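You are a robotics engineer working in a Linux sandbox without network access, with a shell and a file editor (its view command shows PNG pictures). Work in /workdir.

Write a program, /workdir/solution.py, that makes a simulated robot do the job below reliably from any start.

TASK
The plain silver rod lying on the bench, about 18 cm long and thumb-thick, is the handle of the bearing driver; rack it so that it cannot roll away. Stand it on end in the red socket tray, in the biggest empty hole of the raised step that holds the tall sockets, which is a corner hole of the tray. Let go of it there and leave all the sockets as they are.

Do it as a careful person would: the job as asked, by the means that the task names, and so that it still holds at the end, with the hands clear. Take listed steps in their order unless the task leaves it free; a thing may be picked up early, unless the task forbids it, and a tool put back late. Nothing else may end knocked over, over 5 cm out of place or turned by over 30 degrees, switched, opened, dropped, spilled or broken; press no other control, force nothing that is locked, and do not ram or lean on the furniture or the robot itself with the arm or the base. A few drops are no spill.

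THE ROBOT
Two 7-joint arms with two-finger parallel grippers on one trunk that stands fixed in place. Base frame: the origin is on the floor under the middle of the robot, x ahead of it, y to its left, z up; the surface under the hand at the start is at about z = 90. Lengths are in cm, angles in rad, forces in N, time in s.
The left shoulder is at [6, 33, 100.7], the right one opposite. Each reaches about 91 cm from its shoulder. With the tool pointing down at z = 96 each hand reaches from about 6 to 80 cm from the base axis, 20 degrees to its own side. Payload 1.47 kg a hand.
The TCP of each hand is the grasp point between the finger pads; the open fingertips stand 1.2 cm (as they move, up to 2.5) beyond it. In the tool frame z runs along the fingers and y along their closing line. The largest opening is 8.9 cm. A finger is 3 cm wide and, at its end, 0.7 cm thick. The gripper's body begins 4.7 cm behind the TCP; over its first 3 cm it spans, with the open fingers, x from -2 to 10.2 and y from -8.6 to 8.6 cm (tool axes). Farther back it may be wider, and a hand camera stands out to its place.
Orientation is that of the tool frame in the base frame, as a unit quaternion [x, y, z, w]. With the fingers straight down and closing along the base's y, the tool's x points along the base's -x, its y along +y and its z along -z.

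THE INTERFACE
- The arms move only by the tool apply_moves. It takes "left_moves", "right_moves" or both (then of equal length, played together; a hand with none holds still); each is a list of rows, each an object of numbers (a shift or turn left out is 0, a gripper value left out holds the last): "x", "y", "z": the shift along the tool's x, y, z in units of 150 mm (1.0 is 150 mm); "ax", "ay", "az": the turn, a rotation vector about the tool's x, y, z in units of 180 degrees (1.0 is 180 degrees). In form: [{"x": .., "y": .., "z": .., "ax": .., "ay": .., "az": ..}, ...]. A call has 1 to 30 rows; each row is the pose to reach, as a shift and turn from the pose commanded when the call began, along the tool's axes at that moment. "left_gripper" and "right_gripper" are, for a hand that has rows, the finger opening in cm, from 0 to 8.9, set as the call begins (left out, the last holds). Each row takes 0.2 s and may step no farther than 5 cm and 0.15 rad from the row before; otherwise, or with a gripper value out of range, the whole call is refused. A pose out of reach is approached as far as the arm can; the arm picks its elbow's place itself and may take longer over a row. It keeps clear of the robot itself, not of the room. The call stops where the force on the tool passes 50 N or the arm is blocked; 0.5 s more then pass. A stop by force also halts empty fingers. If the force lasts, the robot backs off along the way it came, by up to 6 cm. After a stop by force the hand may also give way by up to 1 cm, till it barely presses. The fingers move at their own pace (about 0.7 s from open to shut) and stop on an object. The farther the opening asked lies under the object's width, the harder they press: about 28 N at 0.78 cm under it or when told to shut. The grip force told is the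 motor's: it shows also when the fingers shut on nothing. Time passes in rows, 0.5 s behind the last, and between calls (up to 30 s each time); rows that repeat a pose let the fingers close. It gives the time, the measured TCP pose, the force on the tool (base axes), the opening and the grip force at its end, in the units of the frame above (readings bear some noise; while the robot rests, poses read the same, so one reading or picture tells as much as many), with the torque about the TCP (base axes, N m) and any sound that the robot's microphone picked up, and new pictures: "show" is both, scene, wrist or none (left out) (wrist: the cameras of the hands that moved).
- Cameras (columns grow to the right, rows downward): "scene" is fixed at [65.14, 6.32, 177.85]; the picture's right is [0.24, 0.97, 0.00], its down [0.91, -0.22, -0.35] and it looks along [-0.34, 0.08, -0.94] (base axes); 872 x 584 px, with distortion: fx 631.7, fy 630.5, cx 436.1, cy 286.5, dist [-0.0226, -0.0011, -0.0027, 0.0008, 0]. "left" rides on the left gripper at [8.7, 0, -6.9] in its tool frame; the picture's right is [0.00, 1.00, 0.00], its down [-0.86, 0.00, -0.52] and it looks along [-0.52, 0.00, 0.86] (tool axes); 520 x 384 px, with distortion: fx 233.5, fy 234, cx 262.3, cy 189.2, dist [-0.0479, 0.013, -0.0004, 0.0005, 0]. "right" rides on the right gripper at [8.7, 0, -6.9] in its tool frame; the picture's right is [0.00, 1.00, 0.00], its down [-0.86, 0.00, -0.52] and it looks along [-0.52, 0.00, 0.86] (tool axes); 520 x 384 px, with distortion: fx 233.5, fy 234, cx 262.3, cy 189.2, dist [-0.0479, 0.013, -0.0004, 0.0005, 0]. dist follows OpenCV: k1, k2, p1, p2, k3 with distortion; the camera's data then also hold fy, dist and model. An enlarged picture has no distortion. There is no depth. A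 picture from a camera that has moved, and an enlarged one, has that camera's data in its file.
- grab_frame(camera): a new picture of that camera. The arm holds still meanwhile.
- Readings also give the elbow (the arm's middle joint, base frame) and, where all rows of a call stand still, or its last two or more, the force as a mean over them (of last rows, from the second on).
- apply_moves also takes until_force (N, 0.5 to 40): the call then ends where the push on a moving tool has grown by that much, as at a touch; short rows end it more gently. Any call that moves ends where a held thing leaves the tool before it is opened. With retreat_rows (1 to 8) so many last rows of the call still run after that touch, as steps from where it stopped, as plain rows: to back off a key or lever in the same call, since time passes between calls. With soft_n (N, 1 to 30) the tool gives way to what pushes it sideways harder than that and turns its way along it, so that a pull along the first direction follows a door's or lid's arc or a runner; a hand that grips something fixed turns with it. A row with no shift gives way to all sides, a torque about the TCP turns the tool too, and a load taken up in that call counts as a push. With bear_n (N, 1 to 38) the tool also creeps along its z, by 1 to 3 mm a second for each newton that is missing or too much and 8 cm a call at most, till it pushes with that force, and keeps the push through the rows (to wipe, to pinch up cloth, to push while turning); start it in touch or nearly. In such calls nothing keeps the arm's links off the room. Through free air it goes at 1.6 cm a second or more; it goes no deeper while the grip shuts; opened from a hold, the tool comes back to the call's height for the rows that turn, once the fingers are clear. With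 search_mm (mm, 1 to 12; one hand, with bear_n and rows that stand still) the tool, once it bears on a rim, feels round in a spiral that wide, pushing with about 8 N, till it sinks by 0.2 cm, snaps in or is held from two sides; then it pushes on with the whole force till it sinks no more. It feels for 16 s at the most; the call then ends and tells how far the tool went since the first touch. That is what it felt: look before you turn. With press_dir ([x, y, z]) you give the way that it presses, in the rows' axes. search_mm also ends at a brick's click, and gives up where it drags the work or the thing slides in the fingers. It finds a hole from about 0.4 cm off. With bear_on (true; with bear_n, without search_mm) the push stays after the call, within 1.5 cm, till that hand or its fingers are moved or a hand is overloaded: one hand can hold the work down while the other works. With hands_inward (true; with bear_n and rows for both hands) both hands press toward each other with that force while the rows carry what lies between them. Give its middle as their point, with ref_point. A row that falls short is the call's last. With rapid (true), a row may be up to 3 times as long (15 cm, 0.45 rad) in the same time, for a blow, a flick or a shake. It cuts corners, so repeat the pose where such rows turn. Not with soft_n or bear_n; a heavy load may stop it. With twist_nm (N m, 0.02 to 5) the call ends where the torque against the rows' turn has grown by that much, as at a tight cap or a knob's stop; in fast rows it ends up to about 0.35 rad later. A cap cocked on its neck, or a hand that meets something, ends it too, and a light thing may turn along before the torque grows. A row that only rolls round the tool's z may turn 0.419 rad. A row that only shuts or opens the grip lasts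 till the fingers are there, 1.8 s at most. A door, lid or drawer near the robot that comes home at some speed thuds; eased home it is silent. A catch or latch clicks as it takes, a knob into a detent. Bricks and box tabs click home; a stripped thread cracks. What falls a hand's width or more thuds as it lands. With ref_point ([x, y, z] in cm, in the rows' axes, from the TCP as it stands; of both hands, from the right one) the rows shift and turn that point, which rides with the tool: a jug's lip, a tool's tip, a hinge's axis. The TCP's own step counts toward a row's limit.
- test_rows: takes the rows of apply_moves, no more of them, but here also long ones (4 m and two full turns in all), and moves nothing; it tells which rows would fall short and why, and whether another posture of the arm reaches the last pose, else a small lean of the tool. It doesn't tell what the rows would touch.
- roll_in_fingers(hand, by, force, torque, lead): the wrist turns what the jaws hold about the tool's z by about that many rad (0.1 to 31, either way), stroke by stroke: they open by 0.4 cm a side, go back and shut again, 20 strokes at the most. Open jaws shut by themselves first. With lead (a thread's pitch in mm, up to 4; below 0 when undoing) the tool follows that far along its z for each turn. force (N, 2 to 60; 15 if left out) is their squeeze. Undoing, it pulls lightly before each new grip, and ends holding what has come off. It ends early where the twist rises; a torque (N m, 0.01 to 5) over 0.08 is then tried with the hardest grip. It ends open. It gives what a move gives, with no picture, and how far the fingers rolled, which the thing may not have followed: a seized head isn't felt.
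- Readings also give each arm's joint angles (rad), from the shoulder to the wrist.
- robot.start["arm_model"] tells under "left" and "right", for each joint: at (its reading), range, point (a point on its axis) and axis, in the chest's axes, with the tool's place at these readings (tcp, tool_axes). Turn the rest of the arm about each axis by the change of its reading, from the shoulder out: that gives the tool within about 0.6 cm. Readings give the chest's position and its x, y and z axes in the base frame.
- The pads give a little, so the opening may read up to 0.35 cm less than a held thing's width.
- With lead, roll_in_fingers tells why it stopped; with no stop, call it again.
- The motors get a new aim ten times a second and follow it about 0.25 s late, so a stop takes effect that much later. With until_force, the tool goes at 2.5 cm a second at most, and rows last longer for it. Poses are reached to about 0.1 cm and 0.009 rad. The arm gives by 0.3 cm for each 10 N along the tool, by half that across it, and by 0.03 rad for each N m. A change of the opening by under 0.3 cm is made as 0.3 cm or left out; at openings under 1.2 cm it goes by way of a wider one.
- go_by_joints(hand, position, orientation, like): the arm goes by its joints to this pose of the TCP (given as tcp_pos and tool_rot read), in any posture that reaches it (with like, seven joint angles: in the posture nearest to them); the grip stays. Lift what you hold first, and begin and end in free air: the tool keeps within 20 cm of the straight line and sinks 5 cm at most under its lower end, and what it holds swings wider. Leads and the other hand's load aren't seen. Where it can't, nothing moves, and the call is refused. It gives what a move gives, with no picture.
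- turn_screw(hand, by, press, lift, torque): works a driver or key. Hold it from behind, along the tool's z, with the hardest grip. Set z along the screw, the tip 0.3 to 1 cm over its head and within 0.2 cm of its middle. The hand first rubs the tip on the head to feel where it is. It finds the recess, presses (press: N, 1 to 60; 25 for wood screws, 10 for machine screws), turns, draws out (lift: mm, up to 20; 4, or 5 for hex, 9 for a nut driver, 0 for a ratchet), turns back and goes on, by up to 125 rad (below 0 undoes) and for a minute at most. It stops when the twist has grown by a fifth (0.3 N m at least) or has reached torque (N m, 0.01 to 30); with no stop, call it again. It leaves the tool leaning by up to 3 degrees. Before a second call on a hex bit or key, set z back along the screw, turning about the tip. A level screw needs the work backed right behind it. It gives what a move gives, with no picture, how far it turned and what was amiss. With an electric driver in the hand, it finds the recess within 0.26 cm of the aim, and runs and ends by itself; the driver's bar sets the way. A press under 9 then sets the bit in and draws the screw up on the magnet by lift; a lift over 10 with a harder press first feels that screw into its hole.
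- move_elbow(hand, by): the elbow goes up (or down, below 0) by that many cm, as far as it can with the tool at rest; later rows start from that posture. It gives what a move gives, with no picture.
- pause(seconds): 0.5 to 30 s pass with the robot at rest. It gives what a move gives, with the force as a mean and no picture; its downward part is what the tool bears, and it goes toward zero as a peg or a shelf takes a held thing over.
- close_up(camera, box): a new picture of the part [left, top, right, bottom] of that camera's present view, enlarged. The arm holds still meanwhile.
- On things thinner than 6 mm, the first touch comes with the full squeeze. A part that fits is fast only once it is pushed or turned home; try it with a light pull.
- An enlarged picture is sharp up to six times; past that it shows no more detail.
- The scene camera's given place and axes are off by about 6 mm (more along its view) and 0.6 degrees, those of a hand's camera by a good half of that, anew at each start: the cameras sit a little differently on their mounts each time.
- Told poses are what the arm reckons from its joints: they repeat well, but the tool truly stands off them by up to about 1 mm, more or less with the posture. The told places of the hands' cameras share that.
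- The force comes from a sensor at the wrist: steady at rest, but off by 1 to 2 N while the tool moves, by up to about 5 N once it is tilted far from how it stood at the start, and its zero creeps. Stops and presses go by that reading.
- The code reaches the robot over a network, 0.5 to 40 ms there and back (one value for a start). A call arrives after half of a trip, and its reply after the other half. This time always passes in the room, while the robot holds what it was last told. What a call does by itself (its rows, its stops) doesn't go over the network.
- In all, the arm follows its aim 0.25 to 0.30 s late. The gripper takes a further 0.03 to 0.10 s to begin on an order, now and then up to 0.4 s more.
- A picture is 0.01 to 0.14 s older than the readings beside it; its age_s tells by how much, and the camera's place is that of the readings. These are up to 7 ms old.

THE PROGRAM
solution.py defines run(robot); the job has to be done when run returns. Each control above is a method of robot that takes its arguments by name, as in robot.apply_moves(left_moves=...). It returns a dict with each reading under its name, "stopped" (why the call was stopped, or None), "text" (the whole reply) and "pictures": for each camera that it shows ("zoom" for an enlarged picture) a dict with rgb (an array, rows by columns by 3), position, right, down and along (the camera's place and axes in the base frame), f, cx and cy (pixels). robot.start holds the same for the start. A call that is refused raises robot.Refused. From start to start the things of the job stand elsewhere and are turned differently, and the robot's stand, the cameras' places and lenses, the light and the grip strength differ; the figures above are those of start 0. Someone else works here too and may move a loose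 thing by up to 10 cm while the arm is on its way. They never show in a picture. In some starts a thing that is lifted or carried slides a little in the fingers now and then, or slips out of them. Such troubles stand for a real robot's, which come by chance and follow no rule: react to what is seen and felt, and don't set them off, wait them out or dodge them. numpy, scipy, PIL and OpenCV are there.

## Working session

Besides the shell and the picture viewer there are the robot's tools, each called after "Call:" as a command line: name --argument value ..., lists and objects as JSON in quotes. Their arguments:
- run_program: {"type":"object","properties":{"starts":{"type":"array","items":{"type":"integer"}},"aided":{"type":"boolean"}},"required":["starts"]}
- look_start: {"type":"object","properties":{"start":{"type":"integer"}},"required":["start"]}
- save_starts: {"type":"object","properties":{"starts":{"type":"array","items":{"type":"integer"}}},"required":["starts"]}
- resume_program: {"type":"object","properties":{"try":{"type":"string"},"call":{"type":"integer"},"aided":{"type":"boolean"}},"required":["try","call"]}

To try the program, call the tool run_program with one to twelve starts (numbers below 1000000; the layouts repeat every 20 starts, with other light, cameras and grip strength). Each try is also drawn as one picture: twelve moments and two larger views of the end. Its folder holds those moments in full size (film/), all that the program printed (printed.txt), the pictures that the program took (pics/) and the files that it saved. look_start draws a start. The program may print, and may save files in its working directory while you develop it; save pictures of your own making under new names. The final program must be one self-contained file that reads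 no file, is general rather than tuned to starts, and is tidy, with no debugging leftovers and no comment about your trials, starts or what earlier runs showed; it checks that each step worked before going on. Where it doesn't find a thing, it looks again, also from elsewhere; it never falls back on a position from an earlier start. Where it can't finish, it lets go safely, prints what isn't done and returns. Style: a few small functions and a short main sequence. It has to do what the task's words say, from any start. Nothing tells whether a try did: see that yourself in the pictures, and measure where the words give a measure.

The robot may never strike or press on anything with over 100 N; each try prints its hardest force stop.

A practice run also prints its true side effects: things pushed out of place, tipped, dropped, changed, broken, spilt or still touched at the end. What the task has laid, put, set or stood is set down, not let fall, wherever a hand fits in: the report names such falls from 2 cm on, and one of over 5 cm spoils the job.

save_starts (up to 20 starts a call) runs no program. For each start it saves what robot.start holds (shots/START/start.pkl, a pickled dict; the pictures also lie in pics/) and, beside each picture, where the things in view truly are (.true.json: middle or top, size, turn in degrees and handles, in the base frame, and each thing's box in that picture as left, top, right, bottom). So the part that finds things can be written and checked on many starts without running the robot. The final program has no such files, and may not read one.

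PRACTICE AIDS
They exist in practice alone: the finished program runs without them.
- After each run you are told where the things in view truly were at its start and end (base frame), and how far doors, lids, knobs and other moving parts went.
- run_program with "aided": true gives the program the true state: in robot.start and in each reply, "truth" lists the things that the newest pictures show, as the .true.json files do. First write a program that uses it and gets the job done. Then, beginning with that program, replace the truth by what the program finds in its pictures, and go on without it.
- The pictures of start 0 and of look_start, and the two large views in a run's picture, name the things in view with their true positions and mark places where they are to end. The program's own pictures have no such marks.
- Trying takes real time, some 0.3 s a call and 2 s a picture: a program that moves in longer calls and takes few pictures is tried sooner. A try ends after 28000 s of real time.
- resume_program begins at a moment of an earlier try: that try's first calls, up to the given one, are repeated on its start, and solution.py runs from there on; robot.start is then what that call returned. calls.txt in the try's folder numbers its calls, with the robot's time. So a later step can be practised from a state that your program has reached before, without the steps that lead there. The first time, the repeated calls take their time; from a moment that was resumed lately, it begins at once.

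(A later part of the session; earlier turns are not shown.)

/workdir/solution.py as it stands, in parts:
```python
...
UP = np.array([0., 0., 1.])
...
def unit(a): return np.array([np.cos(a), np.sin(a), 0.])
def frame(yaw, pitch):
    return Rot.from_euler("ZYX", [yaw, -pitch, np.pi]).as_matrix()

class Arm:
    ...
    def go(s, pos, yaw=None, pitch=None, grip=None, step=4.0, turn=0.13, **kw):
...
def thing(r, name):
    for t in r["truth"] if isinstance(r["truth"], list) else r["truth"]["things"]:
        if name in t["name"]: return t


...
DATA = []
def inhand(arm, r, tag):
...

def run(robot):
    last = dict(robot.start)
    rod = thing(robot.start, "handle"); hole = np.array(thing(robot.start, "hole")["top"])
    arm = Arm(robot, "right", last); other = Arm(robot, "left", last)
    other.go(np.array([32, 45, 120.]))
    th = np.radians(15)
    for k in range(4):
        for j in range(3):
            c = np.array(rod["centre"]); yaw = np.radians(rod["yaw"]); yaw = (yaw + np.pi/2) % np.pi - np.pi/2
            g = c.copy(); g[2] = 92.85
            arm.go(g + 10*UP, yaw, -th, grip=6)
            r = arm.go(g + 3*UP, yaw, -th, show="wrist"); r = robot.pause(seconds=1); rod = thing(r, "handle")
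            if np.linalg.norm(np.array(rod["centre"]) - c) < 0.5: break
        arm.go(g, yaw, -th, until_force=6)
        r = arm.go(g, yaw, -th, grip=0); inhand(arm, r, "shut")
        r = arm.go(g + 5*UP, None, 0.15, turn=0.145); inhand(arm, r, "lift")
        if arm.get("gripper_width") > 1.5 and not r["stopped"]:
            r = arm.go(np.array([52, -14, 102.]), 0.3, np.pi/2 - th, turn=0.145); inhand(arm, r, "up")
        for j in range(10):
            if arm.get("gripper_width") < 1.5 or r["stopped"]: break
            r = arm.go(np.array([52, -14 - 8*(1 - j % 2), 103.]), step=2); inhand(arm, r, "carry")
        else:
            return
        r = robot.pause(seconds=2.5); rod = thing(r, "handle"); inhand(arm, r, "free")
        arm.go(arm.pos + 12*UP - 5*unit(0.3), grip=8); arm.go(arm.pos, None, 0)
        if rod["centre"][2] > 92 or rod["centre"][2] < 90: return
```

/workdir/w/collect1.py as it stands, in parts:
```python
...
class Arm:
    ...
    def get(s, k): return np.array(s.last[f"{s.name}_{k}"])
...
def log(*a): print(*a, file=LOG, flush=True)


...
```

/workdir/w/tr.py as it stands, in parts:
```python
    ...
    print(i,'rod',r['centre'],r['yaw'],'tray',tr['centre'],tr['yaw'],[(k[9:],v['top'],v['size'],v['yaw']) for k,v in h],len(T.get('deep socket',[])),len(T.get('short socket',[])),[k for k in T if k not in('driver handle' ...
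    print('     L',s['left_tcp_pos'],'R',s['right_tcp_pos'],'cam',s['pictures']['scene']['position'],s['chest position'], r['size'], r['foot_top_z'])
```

```bash
cd /workdir; python3 - <<'E'
s=open('solution.py').read()
s=s[:s.index('def run(')]
s+='''
def run(robot):
    last = dict(robot.start)
    rod = thing(robot.start, "handle"); hole = np.array(thing(robot.start, "hole")["top"])
    arm = Arm(robot, "left", last); other = Arm(robot, "right", last)
    other.go(np.array([32, -45, 120.]))
    a = unit(np.radians(75))
    def cam(p, yaw, pitch, boxes, tag):
        yaw, pitch = np.radians([yaw, pitch])
        r = arm.go(p - frame(yaw, pitch) @ [8.7, 0, -6.9], yaw, pitch, show="wrist"); inhand(arm, r, tag)
        for b in boxes: inhand(arm, robot.close_up(camera="left", box=b), tag)
    cam(np.array(rod["centre"]) + 28*UP, rod["yaw"], 25, [[160, 70, 360, 260]], "rod")
    for d in (4, 16, 28):
        cam(hole + d*a + 28*UP - 4*unit(np.radians(-15)), -15, 35, [[170, 100, 350, 240]], "tray")
    cam(hole - 12*a + 18*UP - 12*unit(np.radians(-15)), 20, 70, [[160, 110, 360, 260]], "side")
    pickle.dump(DATA, open("data.pkl", "wb"))
'''
open('solution.py','w').write(s)
E
```

```text
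(no output)
```

Call:
run_program --starts '[8]' --aided true

```text
start 8: the program ran to its end; ended at 16 s after 12 calls; force stops 0; side effects: none; picture: runs/007_start8/film.png
truly, at the start (base frame, cm): driver handle middle [36.0, 3.7, 91.2], turned 4.0 degrees; red tray back row 1 hole top [62.7, 7.3, 90.4], turned -105.0 degrees; short socket middle [60.4, 13.4, 91.7], turned -107.0 degrees; short socket middle [59.9, 11.4, 91.7], turned -131.0 degrees; short socket middle [59.3, 9.4, 91.7], turned -111.0 degrees; short socket middle [61.0, 15.5, 91.7], turned -139.0 degrees; short socket middle [61.8, 17.6, 91.8], turned -35.0 degrees; short socket middle [62.5, 20.0, 91.8], turned -109.0 degrees; short socket middle [63.3, 22.6, 91.8], turned -105.0 degrees; short socket middle [64.1, 25.4, 91.8], turned -103.0 degrees; deep socket middle [66.9, 20.8, 93.5], turned -85.0 degrees; socket tray middle [65.4, 23.2, 91.9], turned -105.0 degrees; small drive adapter middle [68.7, 0.5, 91.7], turned -64.0 degrees; deep socket middle [67.8, 23.5, 93.5], turned -113.0 degrees; large drive adapter middle [69.3, 2.5, 92.2], turned -62.0 degrees; deep socket middle [68.7, 26.2, 93.5], turned -83.0 degrees
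truly, at the end (base frame, cm): driver handle middle [36.0, 3.7, 91.2], turned 4.0 degrees; red tray back row 1 hole top [62.7, 7.3, 90.4], turned -105.0 degrees; short socket middle [59.3, 9.4, 91.7], turned -111.0 degrees; short socket middle [59.9, 11.4, 91.7], turned -131.0 degrees; short socket middle [60.4, 13.4, 91.7], turned -107.0 degrees; small drive adapter middle [68.7, 0.5, 91.7], turned -64.0 degrees; large drive adapter middle [69.3, 2.5, 92.2], turned -62.0 degrees; short socket middle [61.0, 15.5, 91.7], turned -139.0 degrees; short socket middle [70.1, 4.5, 91.7], turned -152.0 degrees; short socket middle [70.6, 6.5, 91.7], turned 16.0 degrees; short socket middle [61.8, 17.6, 91.8], turned -35.0 degrees; deep socket middle [73.3, 0.0, 93.5], turned 36.0 degrees; short socket middle [71.2, 8.7, 91.7], turned 66.0 degrees; deep socket middle [74.1, 2.9, 93.5], turned 110.0 degrees; short socket middle [62.5, 20.0, 91.8], turned -109.0 degrees; short socket middle [71.7, 10.7, 91.7], turned -142.0 degrees
truly, parts that move: tester hex turns from 0 (shut) to 60 (open) degrees: 0 at the start, 0 to 0 on the way, 0 at the end; red peak pointer turns from 0 (shut) to 62 (open) degrees: 0 at the start, 0 to 0 on the way, 0 at the end; universal joint head turns from -28 (shut) to 28 (open) degrees: 13 at the start, 13 to 13 on the way, 13 at the end
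```

```bash
cd /workdir; cat > w/geo.py <<'E'
import pickle,numpy as np,cv2
def project(pic,P):
    d=P-pic['position']; z=d@pic['along']; x=d@pic['right']/z; y=d@pic['down']/z
    k=pic.get('dist'); k=np.zeros(5) if k is None else k
    r=x*x+y*y; g=1+k[0]*r+k[1]*r*r
    return np.stack([pic['f']*(x*g+2*k[2]*x*y+k[3]*(r+2*x*x))+pic['cx'],pic.get('fy',pic['f'])*(y*g+k[2]*(r+2*y*y)+2*k[3]*x*y)+pic['cy']],-1)
def rect(pic,o,a,b,ra,rb,res=50):
    A,B=np.meshgrid(np.arange(*ra,1/res),np.arange(*rb,1/res))
    uv=project(pic,o+A[...,None]*a+B[...,None]*b).astype(np.float32)
    im=cv2.remap(pic['rgb'],uv,None,cv2.INTER_CUBIC)[...,::-1].copy()
    for i in range(int(np.ceil(ra[0])),int(ra[1])+1):
        for j in range(int(np.ceil(rb[0])),int(rb[1])+1):
            p=(int((i-ra[0])*res),int((j-rb[0])*res)); cv2.circle(im,p,2 if i and j else 3,(0,255,0),-1)
        cv2.putText(im,str(i),(int((i-ra[0])*res)-6,12),0,0.45,(255,255,0),1)
    return im
if __name__=='__main__':
    D=pickle.load(open('runs/007_start8/data.pkl','rb'))
    for d in D: print(d['tag'],d['cam'],d['pic']['rgb'].shape,d['pic']['f'],list(d['pic'])) if d is D[1] else 0
    Z=[d for d in D if d['cam']=='zoom']
    r=Z[0]['rod']; y=np.radians(r['yaw']); u=np.array([np.cos(y),np.sin(y),0])
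    i0=rect(Z[0]['pic'],np.array(r['centre'])-9.2*u,u,np.cross([0,0,-1],u),(-1,20),(-2,2),70)
    a=np.array([np.cos(np.radians(75)),np.sin(np.radians(75)),0]); b=np.cross(a,[0,0,1]); h=np.array([62.7,7.3,93.8])
    i1=rect(Z[1]['pic'],h,a,b,(-3,15),(-7,4),40); i2=rect(Z[3]['pic'],h-[0,0,1.8],a,b,(17,35.75),(-7,4),40)
    i3=cv2.resize(Z[4]['pic']['rgb'][...,::-1],(640,480))
    i4=rect(Z[2]['pic'],h,a,b,(6,26.75),(-7,5),40)
    cv2.imwrite('w/a.png',np.vstack([i0[:,:1470],np.hstack([i1,i2])[:,:1470],np.hstack([i3,i4])[:,:1470]]))
E
python3 w/geo.py
```

```text
rod zoom (385, 520, 3) 466.0 ['position', 'right', 'down', 'along', 'f', 'cx', 'cy', 'age_s', 'rgb']
```

View /workdir/w/a.png

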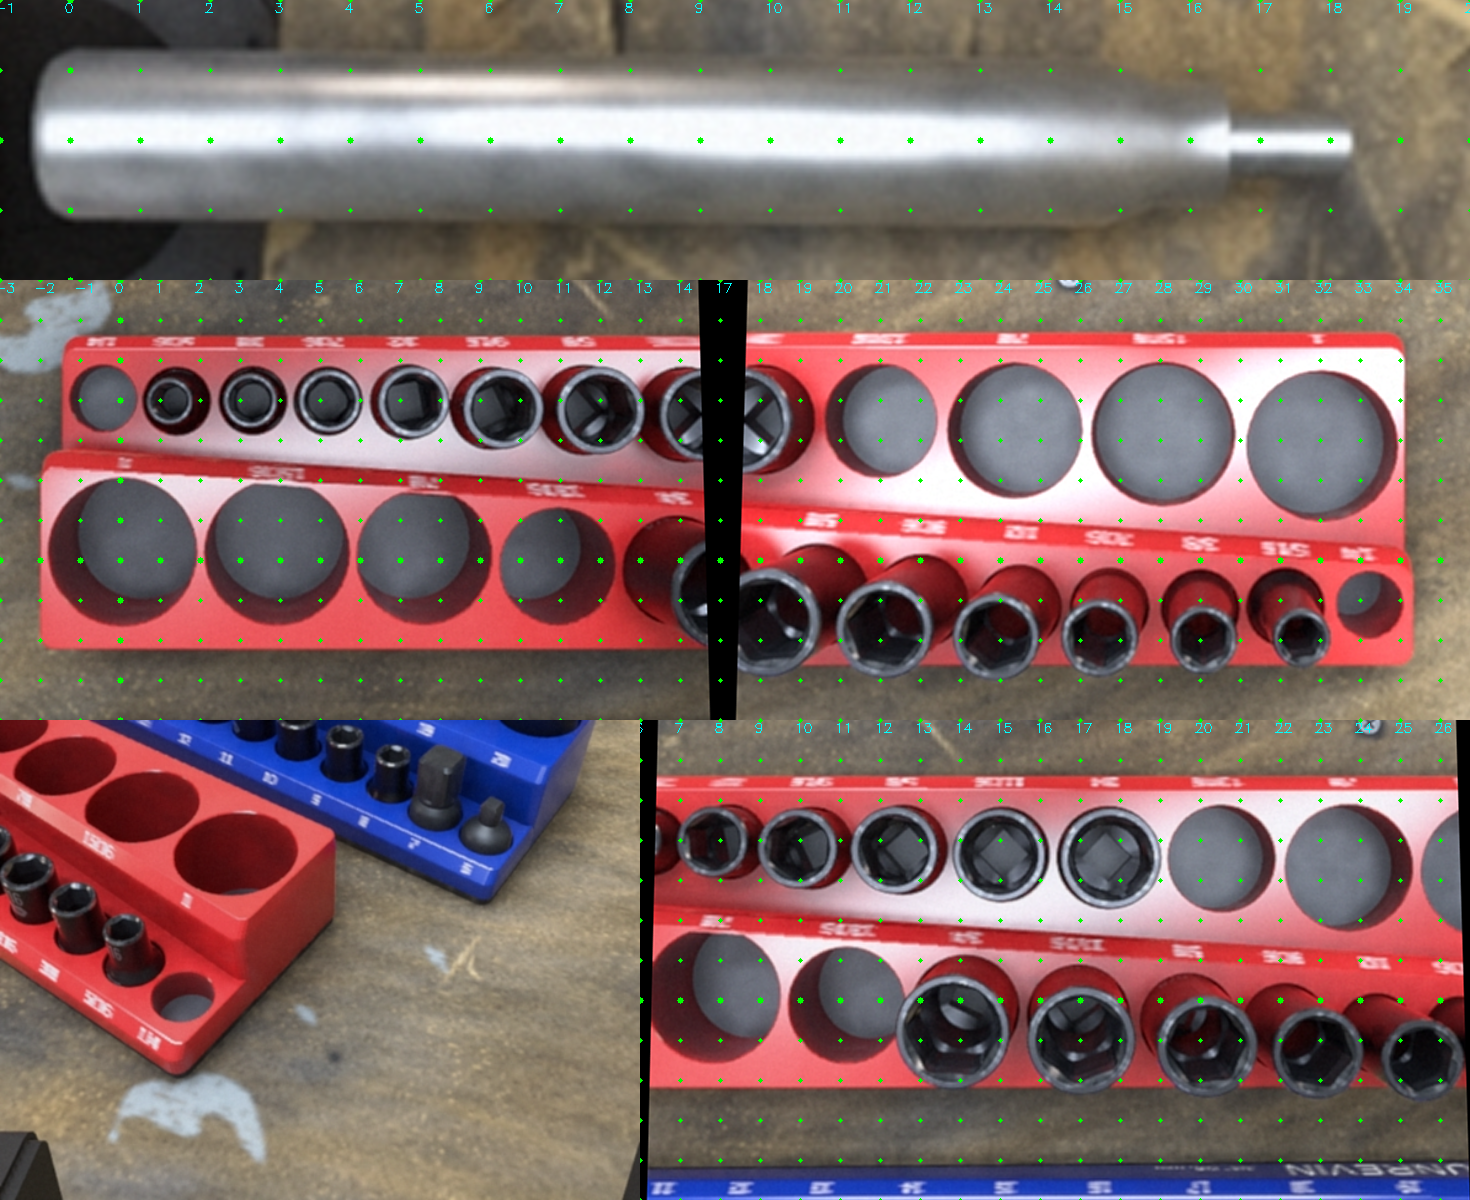

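Call:
save_starts --starts '[20,21,22,23,24,25,26,27,28,29,30,31,32,33,34,35,36,37,38,39]'

```text
shots/20: start.pkl, pics/000_scene.true.json, pics/000_right.true.json, pics/000_left.true.json
shots/21: start.pkl, pics/000_scene.true.json, pics/000_right.true.json, pics/000_left.true.json
shots/22: start.pkl, pics/000_scene.true.json, pics/000_right.true.json, pics/000_left.true.json
shots/23: start.pkl, pics/000_scene.true.json, pics/000_right.true.json, pics/000_left.true.json
shots/24: start.pkl, pics/000_scene.true.json, pics/000_right.true.json, pics/000_left.true.json
shots/25: start.pkl, pics/000_scene.true.json, pics/000_right.true.json, pics/000_left.true.json
shots/26: start.pkl, pics/000_scene.true.json, pics/000_right.true.json, pics/000_left.true.json
shots/27: start.pkl, pics/000_scene.true.json, pics/000_right.true.json, pics/000_left.true.json
shots/28: start.pkl, pics/000_scene.true.json, pics/000_right.true.json, pics/000_left.true.json
shots/29: start.pkl, pics/000_scene.true.json, pics/000_right.true.json, pics/000_left.true.json
shots/30: start.pkl, pics/000_scene.true.json, pics/000_right.true.json, pics/000_left.true.json
shots/31: start.pkl, pics/000_scene.true.json, pics/000_right.true.json, pics/000_left.true.json
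shots/32: start.pkl, pics/000_scene.true.json, pics/000_right.true.json, pics/000_left.true.json
shots/33: start.pkl, pics/000_scene.true.json, pics/000_right.true.json, pics/000_left.true.json
shots/34: start.pkl, pics/000_scene.true.json, pics/000_right.true.json, pics/000_left.true.json
shots/35: start.pkl, pics/000_scene.true.json, pics/000_right.true.json, pics/000_left.true.json
shots/36: start.pkl, pics/000_scene.true.json, pics/000_right.true.json, pics/000_left.true.json
shots/37: start.pkl, pics/000_scene.true.json, pics/000_right.true.json, pics/000_left.true.json
shots/38: start.pkl, pics/000_scene.true.json, pics/000_right.true.json, pics/000_left.true.json
shots/39: start.pkl, pics/000_scene.true.json, pics/000_right.true.json, pics/000_left.true.json
```

```bash
cd /workdir; cat > w/vis.py <<'E'
import cv2
import numpy as np
from scipy.spatial.transform import Rotation

UP = np.array([0.0, 0.0, 1.0])
BENCH = 90.0
ROD_PROFILE = np.array([[-9.2, 1.2], [5.5, 1.2], [7.4, 0.8], [7.4, 0.47], [9.2, 0.47]])
HOLES = np.array([[0,0,0,1.85],[3.85,.06,0,1.8],[7.55,.12,0,1.68],[10.85,.15,0,1.45],
                  [-0.1,-4.2,-2.3,0.85],[20.9,-3.5,-2.3,1.4],[24.3,-3.3,-2.3,1.7],[28,-3.2,-2.3,1.8],[32,-3.,-2.3,1.85]])
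EDGES = np.array([[-2.05,2.45,0, 12,2.45,0],[-2.05,2.45,0,-2.05,-2.1,0],[-2.05,-5.75,-3.8,34.25,-5.75,-3.8]])

def pose(position, yaw=0.0):
    out = np.eye(4)
    out[:3, :3] = Rotation.from_euler("z", yaw).as_matrix()
    out[:3, 3] = position
    return out

def nudges(steps):
    out = np.tile(np.eye(4), (len(steps), 1, 1))
    out[:, :3, :3] = Rotation.from_rotvec(np.c_[np.zeros(len(steps)), steps[:, 3:]]).as_matrix()
    out[:, :3, 3] = steps[:, :3]
    return out

def blur(image, sigma):
    return cv2.GaussianBlur(image, (0, 0), sigma)

class View:
    def __init__(self, picture):
        lens = np.array([[picture["f"], 0, picture["cx"]], [0, picture.get("fy", picture["f"]), picture["cy"]], [0, 0, 1]])
        size = picture["rgb"].shape[1::-1]
        maps = cv2.initUndistortRectifyMap(lens, np.array(picture.get("dist", np.zeros(5)), float), None, lens, size, cv2.CV_32FC1)
        self.rgb = cv2.remap(picture["rgb"], *maps, cv2.INTER_LINEAR, borderMode=cv2.BORDER_REPLICATE).astype(np.float32)
        self.eye = np.array(picture["position"], float)
        axes = np.array([picture["right"], picture["down"], picture["along"]])
        self.matrix = lens @ np.c_[axes, -axes @ self.eye]
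        r, g, b = cv2.split(blur(self.rgb, 1.0))
        self.red = np.clip((r - np.maximum(g, 0.8*b) - 1.0*np.maximum(g - b, 0)) / (r + 20) * 6 - 0.6, 0, 1)
        self.edges = [self.edge_field(s) for s in (3.0, 1.6, 0.9)]

    def edge_field(self, sigma):
        smooth = blur(np.log(self.rgb + 25), min(sigma, 1.2))
        gx, gy = cv2.Sobel(smooth, -1, 1, 0, scale=1/8), cv2.Sobel(smooth, -1, 0, 1, scale=1/8)
        xx, yy, xy = (gx*gx).sum(2), (gy*gy).sum(2), (gx*gy).sum(2)
        size = np.sqrt(xx + yy) + 1e-9
        scale = size * (size + blur(size, 3.0)*2 + 0.01)
        field = np.dstack([(yy - xx) / scale, -2*xy / scale]) * 2
        return blur(field, sigma) * np.sqrt(sigma) if sigma > 1 else field

    def pixels(self, poses, points):
        p = (self.matrix @ poses).astype(np.float32) @ np.c_[points, np.ones(len(points))].T.astype(np.float32)
        depth = np.maximum(p[:, 2], 0.01)
        return p[:, 0] / depth, p[:, 1] / depth

    def support(self, field, poses, strokes):
        n = len(strokes)
        u, v = self.pixels(poses, strokes.transpose(1, 0, 2).reshape(-1, 3))
        du, dv = u[:, n:] - u[:, :n], v[:, n:] - v[:, :n]
        seen = cv2.remap(field, u[:, :n] + du/2, v[:, :n] + dv/2, cv2.INTER_LINEAR)
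        return (seen[..., 0]*(du*du - dv*dv) + seen[..., 1]*2*du*dv) / (du*du + dv*dv + 1e-6)

def strokes(points):
    points = np.asarray(points, float)
    return np.stack([points[:-1], points[1:]], 1)

def rod_outline(eye):
    dist, turn = np.hypot(eye[1], eye[2]), np.arctan2(eye[2], eye[1])
    def ring(s, r, a):
        return np.stack(np.broadcast_arrays(s, r*np.cos(turn + a), r*np.sin(turn + a)), -1)
    parts = []
    for (s0, r0), (s1, r1), n in zip(ROD_PROFILE[[0, 1, 3]], ROD_PROFILE[[1, 2, 4]], (17, 5, 6)):
        a = np.arccos(np.clip((r0 + (r1 - r0)/(s1 - s0)*(eye[0] - s0))/dist, -0.9, 0.9))
        parts += [strokes(ring(np.linspace(s0, s1, n), np.linspace(r0, r1, n), side*a)) for side in (1, -1)]
    for k, facing, n in ((0, -1, 11), (2, 1, 9), (4, 1, 7)):
        s, r = ROD_PROFILE[k]
        arc = np.linspace(-1.3, 1.3, n)
        parts.append(strokes(ring(s, r, arc)))
        if k == 4 and eye[0] > s + 0.5: parts.append(strokes(ring(s, r, np.pi + arc)))
    return np.concatenate(parts)

def tray_outline(eye):
    a = np.linspace(0, 2*np.pi, 17)
    parts = [strokes(np.c_[x + r*np.cos(a), y + r*np.sin(a), z + 0*a]) for x, y, z, r in HOLES]
    parts += [strokes(np.linspace(e[:3], e[3:], 9)) for e in EDGES]
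    return np.concatenate(parts)

def fit(view, outline, guess, spread, count=400, gate=None):
    rng = np.random.default_rng(0)
    steps = rng.uniform(-1, 1, (count, 5)) * spread
    steps[0] = 0
    lines = outline(np.linalg.solve(guess, np.r_[view.eye, 1]))
    fields = view.edges if gate is None else [f*gate[..., None] for f in view.edges]
    jitter = np.minimum(np.array(spread)/3, [0.25, 0.15, 0.2, 0.025, 0.015]) + np.array([0.05, 0.03, 0.05, 0.004, 0.003])
    for level in (0, 0, 0, 1, 1, 1, 2, 2, 2, 2):
        score = view.support(fields[level], guess @ nudges(steps), lines).mean(1)
        order = np.argsort(-score)[:24]
        kept = steps[order]
        pairs = rng.integers(0, len(kept), (3, 300))
        steps = np.r_[kept, kept[pairs[0]] + rng.normal(size=(300, 5))*jitter*rng.uniform(0, 1, (300, 1)) + 0.4*(kept[pairs[1]] - kept[pairs[2]])*(rng.random((300, 1)) < 0.5)]
        jitter = jitter*0.8
    return guess @ nudges(kept[:1])[0], float(score.max())
E
cat > w/t1.py <<'E'
import sys,pickle,glob,time; sys.path.insert(0,'w')
from vis import *
def rodpose(d):
    t=d['rod']; c=np.array(t['centre'])
    if c[2]<92: return pose(c,np.radians(t['yaw']))
    lat=-d['rot'][:,1]; ax=UP-lat*(lat@UP); ax/=np.linalg.norm(ax)
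    P=np.eye(4); P[:3,:3]=np.c_[ax,lat,np.cross(ax,lat)]; P[:3,3]=c; return P
def draw(im,v,P,outline,col=(0,255,0)):
    L=outline(np.linalg.solve(P,np.r_[v.eye,1])); u,w=v.pixels(P[None],L.mean(1))
    for a,b in zip(u[0],w[0]):
        if abs(a)<2000 and abs(b)<2000: cv2.circle(im,(int(round(a)),int(round(b))),1,col,-1)
def load(pat):
    for f in sorted(glob.glob(pat)):
        for d in pickle.load(open(f,'rb')):
            d['run']=f.split('/')[1]; yield d
if __name__=='__main__':
  ims=[]
  for d in load('runs/004_*/data.pkl'):
    if d['cam'] in('scene','zoom') or d['cam']!=d['arm'] or d['tag'] in('after','down'): continue
    t0=time.process_time(); v=View(d['pic']); P=rodpose(d)
    Q,s=fit(v,rod_outline,P,[.8,.6,.6,.03,.03],2000)
    E=np.linalg.solve(P,Q); bot=E@[-9.2,0,0,1]-[-9.2,0,0,1]
    print(d['run'][4:],d['tag'],'%.2f'%s,np.round(E[:3,3],2),np.round(np.degrees(E[1:3,0]),1),np.round(bot[:3],2)) if d['run'][9:] in('5','11','7','3') else 0
    if d['tag'] in('h0','stage','top') and d['run'][9:] in('5','11','3'):
        im=v.rgb[...,::-1].astype(np.uint8).copy(); draw(im,v,Q,rod_outline); ims.append(im[:,180:345])
  print(time.process_time()-t0)
  cv2.imwrite('w/a.png',np.hstack(ims))
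E
python3 w/t1.py
```

```text
start11 h15 0.45 [0.3  0.13 0.32] [ 2.8 -2. ] [ 0.32 -0.32  0.64]
start11 h4 0.59 [ 0.14  0.39 -0.39] [-0.1  0.1] [ 0.14  0.41 -0.4 ]
start11 h0 0.64 [ 0.13  0.37 -0.46] [-0.  -0.4] [ 0.13  0.38 -0.4 ]
start11 shut 0.67 [ 0.24  0.32 -0.21] [-0.2  0.8] [ 0.24  0.36 -0.34]
start11 stage 0.67 [ 0.15  0.14 -0.36] [-0.2  1.3] [ 0.15  0.18 -0.57]
start11 top 0.55 [0.28 0.   0.28] [ 0.9 -2.3] [ 0.29 -0.14  0.65]
start11 end 0.56 [-0.24  0.18 -1.24] [-0.6  0.3] [-0.24  0.27 -1.29]
start3 h15 0.42 [0.65 0.27 0.79] [-1.5  3.1] [0.67 0.51 0.29]
start3 h4 0.37 [0.98 0.19 0.72] [ 3.1 -0.8] [ 0.99 -0.31  0.84]
start3 h15 0.51 [ 0.52  0.52 -0.21] [ 0.1 -0.6] [ 0.53  0.51 -0.12]
start3 h4 0.69 [0.56 0.58 0.14] [-0.3  0.8] [0.56 0.63 0.01]
start3 h0 0.64 [0.57 0.57 0.22] [-0.3  1.2] [0.57 0.61 0.03]
start3 shut 0.56 [0.45 0.57 0.03] [0.1 0.1] [0.45 0.55 0.01]
start3 stage 0.50 [0.52 0.62 0.46] [0.2 0.8] [0.52 0.59 0.34]
start3 top 0.62 [0.47 0.64 0.45] [0.1 0.7] [0.47 0.62 0.34]
start3 end 0.60 [-0.01  0.66 -1.17] [-0.2  2.4] [-0.    0.69 -1.56]
start5 h15 0.39 [0.   0.28 0.47] [-1.9 -0.8] [0.01 0.58 0.6 ]
start5 h4 0.55 [-0.3   0.03 -0.1 ] [ 0.1 -0.6] [-0.3   0.02 -0.01]
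start5 h0 0.49 [-0.19  0.04  0.04] [ 0.  -0.7] [-0.19  0.03  0.16]
start5 shut 0.51 [-0.01  0.01  0.35] [-0.   0.8] [-0.01  0.01  0.22]
start5 stage 0.64 [ 0.12 -0.03  0.15] [0.1 1.7] [ 0.12 -0.05 -0.12]
start5 top 0.56 [ 0.06 -0.18  0.75] [ 0.6 -2. ] [ 0.07 -0.27  1.07]
start5 end 0.50 [-0.45 -0.04 -1.39] [-0.6  1.8] [-0.45  0.05 -1.68]
start7 h15 0.46 [ 0.19 -0.48  0.52] [-0.4  1.6] [ 0.19 -0.42  0.26]
start7 h4 0.68 [ 0.02  0.09 -0.09] [0.4 0.1] [ 0.02  0.02 -0.1 ]
start7 h0 0.65 [-0.01  0.14 -0.16] [ 0.5 -0.3] [-0.01  0.07 -0.11]
start7 shut 0.62 [0.05 0.16 0.  ] [-0.4  0.7] [ 0.05  0.22 -0.11]
start7 h15 0.47 [ 0.37 -0.49  0.81] [-0.8  3.8] [ 0.39 -0.36  0.19]
start7 h4 0.68 [ 0.07  0.15 -0.09] [-0.1 -0. ] [ 0.07  0.16 -0.09]
start7 h0 0.67 [ 0.02  0.15 -0.18] [-0.  -0.2] [ 0.02  0.15 -0.14]
start7 shut 0.63 [-0.09  0.2  -0.23] [-0.4 -0.5] [-0.09  0.27 -0.15]
start7 stage 0.57 [ 0.04  0.16 -0.  ] [-0.2 -0.1] [0.04 0.18 0.01]
start7 top 0.68 [-0.14  0.18 -0.01] [-0.2 -0.2] [-0.14  0.21  0.01]
start7 end 0.59 [-0.16  0.09 -0.51] [0.1 2.4] [-0.15  0.08 -0.9 ]
0.08610082599999913
```

View /workdir/w/a.png

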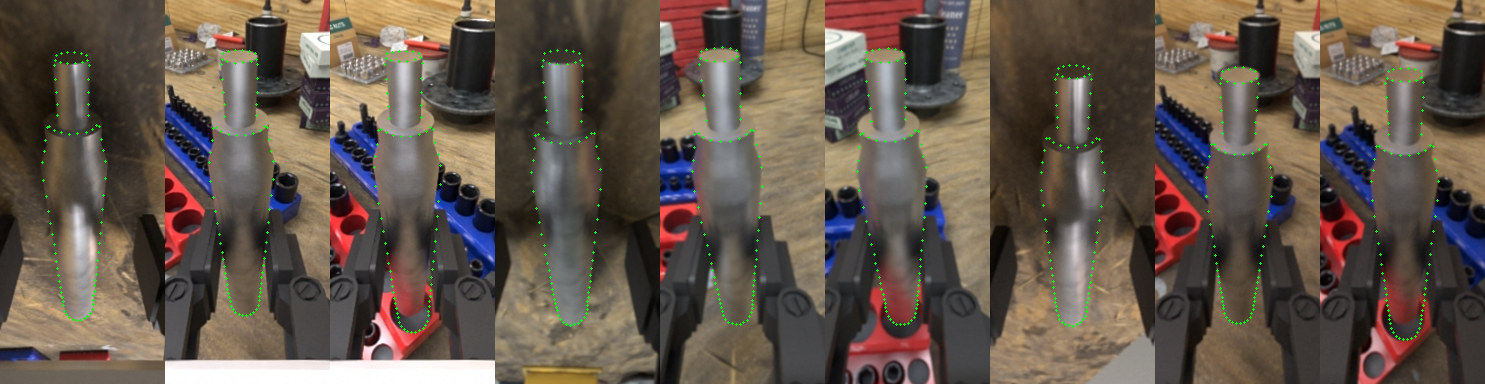

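```bash
cd /workdir; cat > w/cal.py <<'E'
import sys; sys.path.insert(0,'w')
import vis
from t1 import *
from scipy.optimize import minimize
def traypose(d):
    h=np.array(d['hole']['top'])+[0,0,3.4]; return pose(h,np.radians(-15))
# tray frame: x toward the back, y along the row
def local(v,L,P,free=np.ones(5)):
    rng=np.random.default_rng(1); j=np.array([.08,.05,.08,.006,.004])*free
    for k in range(8):
        st=rng.normal(size=(120,5))*j; st[0]=0
        Ps=P@nudges(st); s=v.support(v.edges[2],Ps,L).mean(1); P=Ps[s.argmax()]; j=j*.75
    return P,s.max()
D=[d for d in load('runs/00[47]_*/data.pkl') if d['cam'] in(d['arm'],'zoom') and d['tag'] in('h4','h0','shut','stage','zoom','rod') and d['rod']]
S=[]
for d in D:
    v=View(d['pic']); Q,s=fit(v,rod_outline,rodpose(d),[.8,.6,.6,.03,.02],2000)
    if s>.48: S.append([v,Q,d])
print(len(S))
def total(upd=False):
    t=0
    for e in S:
        v,Q,d=e; Q2,s=local(v,rod_outline(np.linalg.solve(Q,np.r_[v.eye,1])),Q); t+=s
        if upd: e[1]=Q2
    return t/len(S)
R=vis.ROD_PROFILE
def setp(p): R[:]=[[-9.2,p[0]],[p[1],p[0]],[p[2],p[3]],[p[2],p[4]],[9.2,p[4]]]
p=np.array([1.2,5.5,7.4,.8,.47]); step=np.array([.01,.1,.03,.015,.008])
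for it in range(5):
    for k in range(5):
        c=[]
        for m in(-1,0,1):
            q=p.copy(); q[k]+=m*step[k]; setp(q); c.append(total())
        p[k]+=(np.argmax(c)-1)*step[k]; setp(p); b=total(True)
    print(p.round(3),round(b,4))
E
time python3 w/cal.py
```

```text
58
[1.19  5.6   7.37  0.815 0.462] 0.6408
[1.18  5.5   7.34  0.83  0.462] 0.6517
[1.19  5.5   7.34  0.845 0.47 ] 0.6542
[1.19  5.5   7.34  0.845 0.47 ] 0.6544
[1.19  5.5   7.34  0.845 0.47 ] 0.6544
real	0m36.080s
user	0m29.207s
sys	0m7.040s
```

```bash
cd /workdir; cat > w/cal2.py <<'E'
import sys; sys.path.insert(0,'w')
import vis
from t1 import *
# tray frame: x along the row of holes from the corner hole, y toward the low step, z up
vis.HOLES[:,1]*=-1; vis.EDGES[:,[1,4]]*=-1
def traypose(d):
    h=np.array(d['hole']['top'])+[0,0,3.4]; return pose(h,np.radians(75))
def local(v,L,P,n=8):
    rng=np.random.default_rng(1); j=np.array([.08,.08,.1,.002,.003])
    for k in range(n):
        st=rng.normal(size=(150,5))*j; st[0]=0
        Ps=P@nudges(st); s=v.support(v.edges[2],Ps,L).mean(1); P=Ps[s.argmax()]; j=j*.75
    return P,s.max()
D=[d for d in load('runs/00[47]_*/data.pkl') if d['cam'] in(d['arm'],'zoom') and d['tag'] in('stage','zoom','tray','side') and d['hole']]
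S=[]
for d in D:
    v=View(d['pic']); Q,s=fit(v,tray_outline,traypose(d),[.5,.5,.4,.002,.01],2000); S.append([v,Q,d])
H=vis.HOLES
def circ(h):
    a=np.linspace(0,2*np.pi,25); return strokes(np.c_[h[0]+h[3]*np.cos(a),h[1]+h[3]*np.sin(a),h[2]+0*a])
def sc(L,lev): return np.mean([v.support(v.edges[lev],Q[None],L).mean() for v,Q,d in S])
rng=np.random.default_rng(0)
for it in range(5):
    for i in range(len(H)):
        j=np.array([.1,.1,.15*(i>3),.04])*(1.5 if it==0 else .5); lev=1 if it==0 else 2; b=sc(circ(H[i]),lev)
        for k in range(150):
            h=H[i]+rng.normal(size=4)*j; s=sc(circ(h),lev)
            if s>b: b=s; H[i]=h
        if it==4: print(H[i].round(2),round(b,2))
    H[:,:2]-=H[0,:2]
    for e in S: e[1],s=local(e[0],np.concatenate([circ(h) for h in H]),e[1],12)
import pickle; pickle.dump((H,[(e[1],e[2]) for e in S]),open('w/traycal.pkl','wb'))
for v,Q,d in S: print(d['run'][4:],d['tag'],(Q[:3,3]-traypose(d)[:3,3]).round(2),end='; ')
print()
# straight edges: scan offsets
def scan(name,f,A,B):
    r=[(sc(strokes(np.linspace(*f(a,b),16)),2),a,b) for a in A for b in B]; r.sort(reverse=True); print(name,np.round(r[:2],2).tolist())
ar=np.arange
scan('back y,z',lambda y,z:([-1.5,y,z],[11,y,z]),ar(-2.8,-2,.04),[0])
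scan('end x,z',lambda x,z:([x,-2,z],[x,2,z]),ar(-2.5,-1.7,.04),[0])
scan('end low x,z',lambda x,z:([x,2.8,z],[x,5.2,z]),ar(-2.5,-1.7,.04),ar(-2.8,-1.8,.1))
scan('end foot x,z',lambda x,z:([x,-2,z],[x,5.2,z]),ar(-2.5,-1.7,.04),ar(-4,-3.3,.1))
scan('front foot y,z',lambda y,z:([-1.5,y,z],[33,y,z]),ar(5.4,6.2,.04),ar(-4,-3.3,.1))
scan('far end x,z',lambda x,z:([x,1,z],[x,5,z]),ar(33.8,34.8,.04),ar(-2.8,-1.8,.1))
E
time python3 w/cal2.py
```

```text
[0.   0.   0.   1.81] 0.74
[3.82 0.01 0.   1.76] 0.78
[ 7.48 -0.05  0.    1.64] 0.8
[10.8  -0.2   0.    1.42] 0.67
[-0.99  3.87 -2.12  0.88] 0.52
[20.75  3.46 -2.27  1.48] 0.45
[24.2   3.27 -2.17  1.7 ] 0.58
[27.98  3.19 -2.19  1.79] 0.56
[31.99  2.94 -2.16  1.87] 0.55
start11 stage [ 0.24  0.46 -0.08]; start11 zoom [ 0.25  0.45 -0.1 ]; start2 stage [0.54 0.45 0.16]; start3 stage [0.16 0.77 0.39]; start3 zoom [0.15 0.74 0.34]; start5 stage [ 0.11  0.05 -0.15]; start5 zoom [ 0.1  -0.08 -0.  ]; start7 stage [-0.05  0.07  0.28]; start9 stage [ 0.13  0.43 -0.22]; start8 tray [-0.14  0.15  0.05]; start8 tray [-0.2   0.15  0.2 ]; start8 tray [-0.07  0.3  -0.14]; start8 tray [ 0.    0.25 -0.36]; start8 tray [-0.07  0.14 -0.6 ]; start8 tray [-0.2  0.1 -0.4]; start8 side [ 0.18  0.06 -0.63]; start8 side [-0.22 -0.23 -0.11]; 
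back y,z [[0.7, -2.4, 0.0], [0.7, -2.44, 0.0]]
end x,z [[0.46, -2.06, 0.0], [0.45, -2.02, 0.0]]
end low x,z [[0.64, -2.1, -2.3], [0.64, -2.06, -2.3]]
end foot x,z [[0.29, -2.42, -3.3], [0.29, -2.46, -3.3]]
front foot y,z [[0.55, 5.8, -3.3], [0.55, 5.8, -3.4]]
far end x,z [[0.46, 34.12, -2.4], [0.46, 34.08, -2.4]]
real	0m11.036s
user	0m10.947s
sys	0m0.344s
```

```bash
cd /workdir; python3 - <<'E'
s=open('w/vis.py').read()
a=s.index('ROD_PROFILE'); b=s.index('def pose(')
s=s[:a]+'''ROD_PROFILE = np.array([[-9.2, 1.19], [5.5, 1.19], [7.34, 0.845], [7.34, 0.47], [9.2, 0.47]])
HOLES = np.array([[0, 0, 0, 1.82], [3.82, 0, 0, 1.76], [7.48, -0.05, 0, 1.64], [10.8, -0.2, 0, 1.42],
                  [-0.99, 3.87, -2.15, 0.88], [20.75, 3.46, -2.2, 1.48], [24.2, 3.27, -2.2, 1.7], [27.98, 3.19, -2.2, 1.79], [31.99, 2.94, -2.2, 1.87]])
EDGES = np.array([[-1.5, -2.42, 0, 11, -2.42, 0], [-2.06, -2, 0, -2.06, 2, 0], [-2.08, 2.8, -2.25, -2.08, 5.2, -2.25],
                  [-1.5, 5.8, -3.35, 33, 5.8, -3.35], [34.1, 1, -2.3, 34.1, 5, -2.3]])
CELL = 0.3

'''+s[b:]
s=s.replace('''        if k == 4 and eye[0] > s + 0.5: parts.append(strokes(ring(s, r, np.pi + arc)))
''','''        if k == 4 and eye[0] > s + 0.5: parts.append(strokes(ring(s, r, np.pi + arc)))
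        if k == 2 and eye[0] > s + 0.5: parts += [strokes(ring(s, r, side*np.linspace(1.7, 2.45, 4))) for side in (1, -1)]
''')
s+='''
def candidates(view, image, rate, centre, reach, angles, keep):
    size = int(2*reach/CELL)
    cells = np.array([[CELL, 0, -reach], [0, CELL, -reach], [0, 0, 0], [0, 0, 1]])
    found = []
    for angle in angles:
        grid = pose(centre, angle) @ cells
        rating = rate(cv2.warpPerspective(image, view.matrix @ grid, (size, size), flags=cv2.INTER_LINEAR | cv2.WARP_INVERSE_MAP))
        for _ in range(keep):
            _, top, _, cell = cv2.minMaxLoc(rating)
            found.append((top, pose((grid @ [*cell, 1])[:3], angle)))
            cv2.circle(rating, cell, int(6/CELL), -9, -1)
    found.sort(key=lambda f: -f[0])
    best = []
    for top, at in found:
        if len(best) < keep and all(np.linalg.norm(at[:3, 3] - b[:3, 3]) > 7 or at[:3,0] @ b[:3,0] < -0.9 for _, b in best):
            best.append((top, at))
    return best

def rate_streak(plan):
    patch = cv2.blur(plan, (7, 3))
    ridge = np.clip(patch - np.maximum(np.roll(patch, 7, 0), np.roll(patch, -7, 0)), -0.3, 0.5)
    ridge[cv2.erode(plan, np.ones((15, 3))) == 0] = 0
    beyond = np.maximum(cv2.blur(ridge, (11, 1)), 0)
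    return cv2.blur(ridge, (57, 1)) - 0.3*(np.roll(beyond, 40, 1) + np.roll(beyond, -40, 1))

FLIP = pose([0, 0, 0], np.pi)

def find_rod(view, centre, reach, verbose=False):
    bright = np.log(blur(view.rgb, 0.8).min(2) + 20)
    fits = []
    for streak, at in candidates(view, bright, rate_streak, [*centre[:2], BENCH + 1.5], reach, np.radians(range(0, 180, 3)), 3):
        at[2, 3] = BENCH + 1.2
        for guess in (at, at @ FLIP):
            rod, edge = fit(view, rod_outline, guess, [1.5, 0.8, 0.2, 0.0, 0.06], 1500)
            fits.append((streak, edge, rod))
    return fits

def rate_tray(plan):
    def box(x0, x1, y0, y1):
        return cv2.boxFilter(plan, -1, (int((x1-x0)/CELL), int((y1-y0)/CELL)), anchor=(int(-x0/CELL), int(-y0/CELL)), normalize=False, borderType=cv2.BORDER_CONSTANT)
    return (2.5*box(-2, 34, -2.4, 5.8) - 1.5*box(-4, 36, -4.4, 7.8)) * CELL**2 / 295

def find_tray(view, centre, reach):
    fits = []
    gate = cv2.dilate(view.red, np.ones((7, 7)))
    for red, at in candidates(view, view.red - 0.1, rate_tray, [*centre[:2], BENCH + 2.5], reach, np.radians(range(0, 360, 4)), 2):
        at[2, 3] = BENCH + 3.8
        tray, edge = fit(view, tray_outline, at, [2.5, 2, 0.4, 0.0, 0.08], 4000, gate)
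        fits.append((red, edge, tray))
    return fits
'''
open('w/vis.py','w').write(s)
E
cat > w/t2.py <<'E'
import sys,json; sys.path.insert(0,'w')
from t1 import *
def truth(i):
    T={}
    for c in ['scene','left','right']:
        for t in json.load(open(f'shots/{i}/pics/000_{c}.true.json'))['things']: T[t['name']]=t
    return T['driver handle'],T['red tray back row 1 hole']
def err(P,Q): return np.linalg.norm((P-Q)[:2,3]),np.degrees(np.arccos(np.clip(P[:3,0]@Q[:3,0],-1,1)))
if __name__=='__main__':
  for i in range(40):
    s=pickle.load(open(f'shots/{i}/start.pkl','rb')); rod,hole=truth(i)
    P=pose(rod['centre'],np.radians(rod['yaw'])); H=pose(hole['top'],np.radians(75))
    v=View(s['pictures']['scene']); t0=time.process_time()
    F=find_rod(v,[55,0],75); out=''
    good=[f for f in F if err(f[2],P)[0]<3 and err(f[2],P)[1]<10]; flip=[f for f in F if err(f[2],P)[0]<3 and err(f[2],P)[1]>170]; bad=[f for f in F if err(f[2],P)[0]>=3]
    key=lambda f:f[0]+f[1]
    for G in (good,flip,bad): out+=('%.2f %.2f'%max(G,key=key)[:2] if G else '   -     ')+' | '
    if good: out+='%.1f %.0f'%err(good[0][2],P)
    F=find_tray(v,[55,0],75)
    print(i,out,'  T',' | '.join('%.2f %.2f %.1f %.0f'%(f[0],f[1],*err(f[2],H)) for f in F))
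  print(time.process_time()-t0)
E
python3 w/t2.py
```

```text
0 0.44 0.51 | 0.44 0.31 | 0.48 0.36 | 1.4 2   T 0.49 0.79 1.6 0 | 0.49 0.45 32.4 179
1 0.49 0.55 | 0.49 0.44 | 0.44 0.37 | 0.3 0   T 0.43 0.77 0.4 1 | 0.43 0.51 32.1 179
2 0.47 0.52 | 0.47 0.43 | 0.48 0.37 | 0.8 3   T 0.52 0.74 0.6 1 | 0.51 0.40 32.5 179
3 0.47 0.55 | 0.47 0.46 | 0.25 0.40 | 1.7 1   T 0.21 0.46 1.6 0 | 0.21 0.30 33.3 179
4 0.47 0.45 | 0.47 0.34 | 0.50 0.42 | 1.3 0   T 0.63 0.72 0.7 1 | 0.63 0.42 32.5 180
5 0.48 0.43 | 0.48 0.37 | 0.47 0.32 | 0.6 0   T 0.38 0.59 0.7 1 | 0.37 0.36 32.7 179
6 0.43 0.40 | 0.43 0.37 | 0.34 0.30 | 0.9 1   T 0.29 0.49 1.2 1 | 0.28 0.35 32.8 180
7 0.48 0.41 | 0.48 0.40 | 0.25 0.32 | 0.3 2   T 0.18 0.41 0.7 0 | 0.17 0.26 32.1 178
8 0.50 0.39 | 0.50 0.38 | 0.43 0.34 | 0.6 3   T 0.32 0.61 0.8 1 | 0.31 0.50 32.2 179
9 0.50 0.45 | 0.50 0.40 | 0.45 0.39 | 0.9 2   T 0.58 0.85 1.1 0 | 0.58 0.39 31.7 180
10 0.49 0.34 | 0.49 0.36 | 0.28 0.19 | 2.3 0   T 0.17 0.36 1.2 1 | 0.17 0.22 33.0 179
11 0.49 0.36 | 0.49 0.35 | 0.32 0.35 | 1.5 5   T 0.15 0.38 1.3 1 | 0.15 0.24 33.5 179
12 0.50 0.46 | 0.50 0.40 | 0.45 0.33 | 1.2 1   T 0.50 0.85 0.5 0 | 0.50 0.55 31.9 180
13 0.50 0.40 | 0.50 0.32 | 0.45 0.40 | 1.2 1   T 0.59 0.81 2.1 0 | 0.58 0.45 32.0 180
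14 0.48 0.49 | 0.48 0.39 | 0.43 0.37 | 1.1 3   T 0.59 0.76 1.2 1 | 0.58 0.35 32.8 180
15 0.49 0.35 | 0.49 0.39 | 0.49 0.33 | 2.5 2   T 0.61 0.74 2.1 1 | 0.61 0.34 30.7 180
16 0.49 0.48 |    -      | 0.49 0.33 | 1.4 1   T 0.47 0.83 1.3 0 | 0.46 0.46 31.5 180
17 0.48 0.50 | 0.48 0.40 | 0.48 0.36 | 0.5 2   T 0.50 0.72 0.1 1 | 0.50 0.45 31.9 180
18 0.48 0.38 |    -      | 0.48 0.38 | 2.1 2   T 0.29 0.49 2.0 1 | 0.28 0.37 33.5 180
19 0.50 0.30 | 0.50 0.35 | 0.45 0.39 | 0.3 5   T 0.35 0.51 0.5 0 | 0.34 0.35 32.1 178
20 0.49 0.48 | 0.49 0.30 | 0.48 0.40 | 0.6 2   T 0.48 0.78 0.5 1 | 0.48 0.63 31.6 178
21 0.50 0.50 | 0.50 0.41 | 0.46 0.39 | 0.3 0   T 0.54 0.83 0.6 0 | 0.54 0.41 31.2 178
22 0.45 0.46 | 0.45 0.45 | 0.49 0.37 | 0.8 3   T 0.53 0.83 0.5 0 | 0.53 0.44 32.5 179
23 0.50 0.51 | 0.50 0.40 | 0.43 0.35 | 0.8 2   T 0.48 0.74 0.6 1 | 0.48 0.49 32.2 179
24 0.45 0.41 | 0.45 0.35 | 0.41 0.39 | 1.4 0   T 0.57 0.40 32.8 179 | 0.57 0.72 1.0 1
25 0.47 0.52 | 0.47 0.44 | 0.47 0.27 | 0.9 2   T 0.52 0.86 1.0 0 | 0.52 0.41 30.7 179
26 0.49 0.42 | 0.49 0.41 | 0.45 0.38 | 2.4 0   T 0.45 0.81 2.1 1 | 0.45 0.51 33.4 180
27 0.48 0.38 | 0.48 0.35 | 0.49 0.38 | 1.8 0   T 0.34 0.60 1.3 0 | 0.34 0.39 30.6 180
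28 0.50 0.38 | 0.50 0.36 | 0.48 0.33 | 1.2 2   T 0.53 0.76 0.8 0 | 0.53 0.44 32.2 179
29 0.50 0.51 | 0.50 0.45 | 0.49 0.29 | 1.0 1   T 0.66 0.73 1.3 1 | 0.66 0.36 31.9 177
30 0.50 0.34 | 0.50 0.30 | 0.44 0.37 | 1.0 3   T 0.60 0.74 0.7 1 | 0.60 0.38 32.2 179
31 0.50 0.43 | 0.50 0.35 | 0.41 0.34 | 1.2 3   T 0.43 0.58 1.0 1 | 0.43 0.35 33.0 180
32 0.49 0.43 | 0.49 0.38 | 0.37 0.37 | 0.4 1   T 0.60 0.80 1.0 1 | 0.60 0.41 30.8 179
33 0.50 0.48 | 0.50 0.34 | 0.40 0.34 | 0.8 1   T 0.29 0.51 0.6 0 | 0.28 0.35 31.6 179
34 0.44 0.47 | 0.44 0.41 | 0.48 0.38 | 1.1 1   T 0.50 0.82 0.9 1 | 0.50 0.41 32.2 179
35 0.47 0.44 | 0.47 0.40 | 0.47 0.33 | 1.0 1   T 0.39 0.66 0.9 1 | 0.39 0.37 32.0 180
36 0.50 0.47 | 0.50 0.39 | 0.29 0.30 | 0.1 1   T 0.53 0.67 0.1 1 | 0.53 0.41 33.2 179
37 0.50 0.48 | 0.50 0.40 | 0.48 0.37 | 0.9 2   T 0.54 0.81 0.6 0 | 0.54 0.45 31.5 180
38 0.49 0.36 | 0.49 0.37 | 0.46 0.36 | 1.1 1   T 0.50 0.80 0.5 1 | 0.50 0.49 31.7 180
39 0.50 0.36 | 0.50 0.34 | 0.43 0.39 | 1.3 1   T 0.48 0.74 1.3 0 | 0.48 0.54 31.7 178
1.3266519450000018
```

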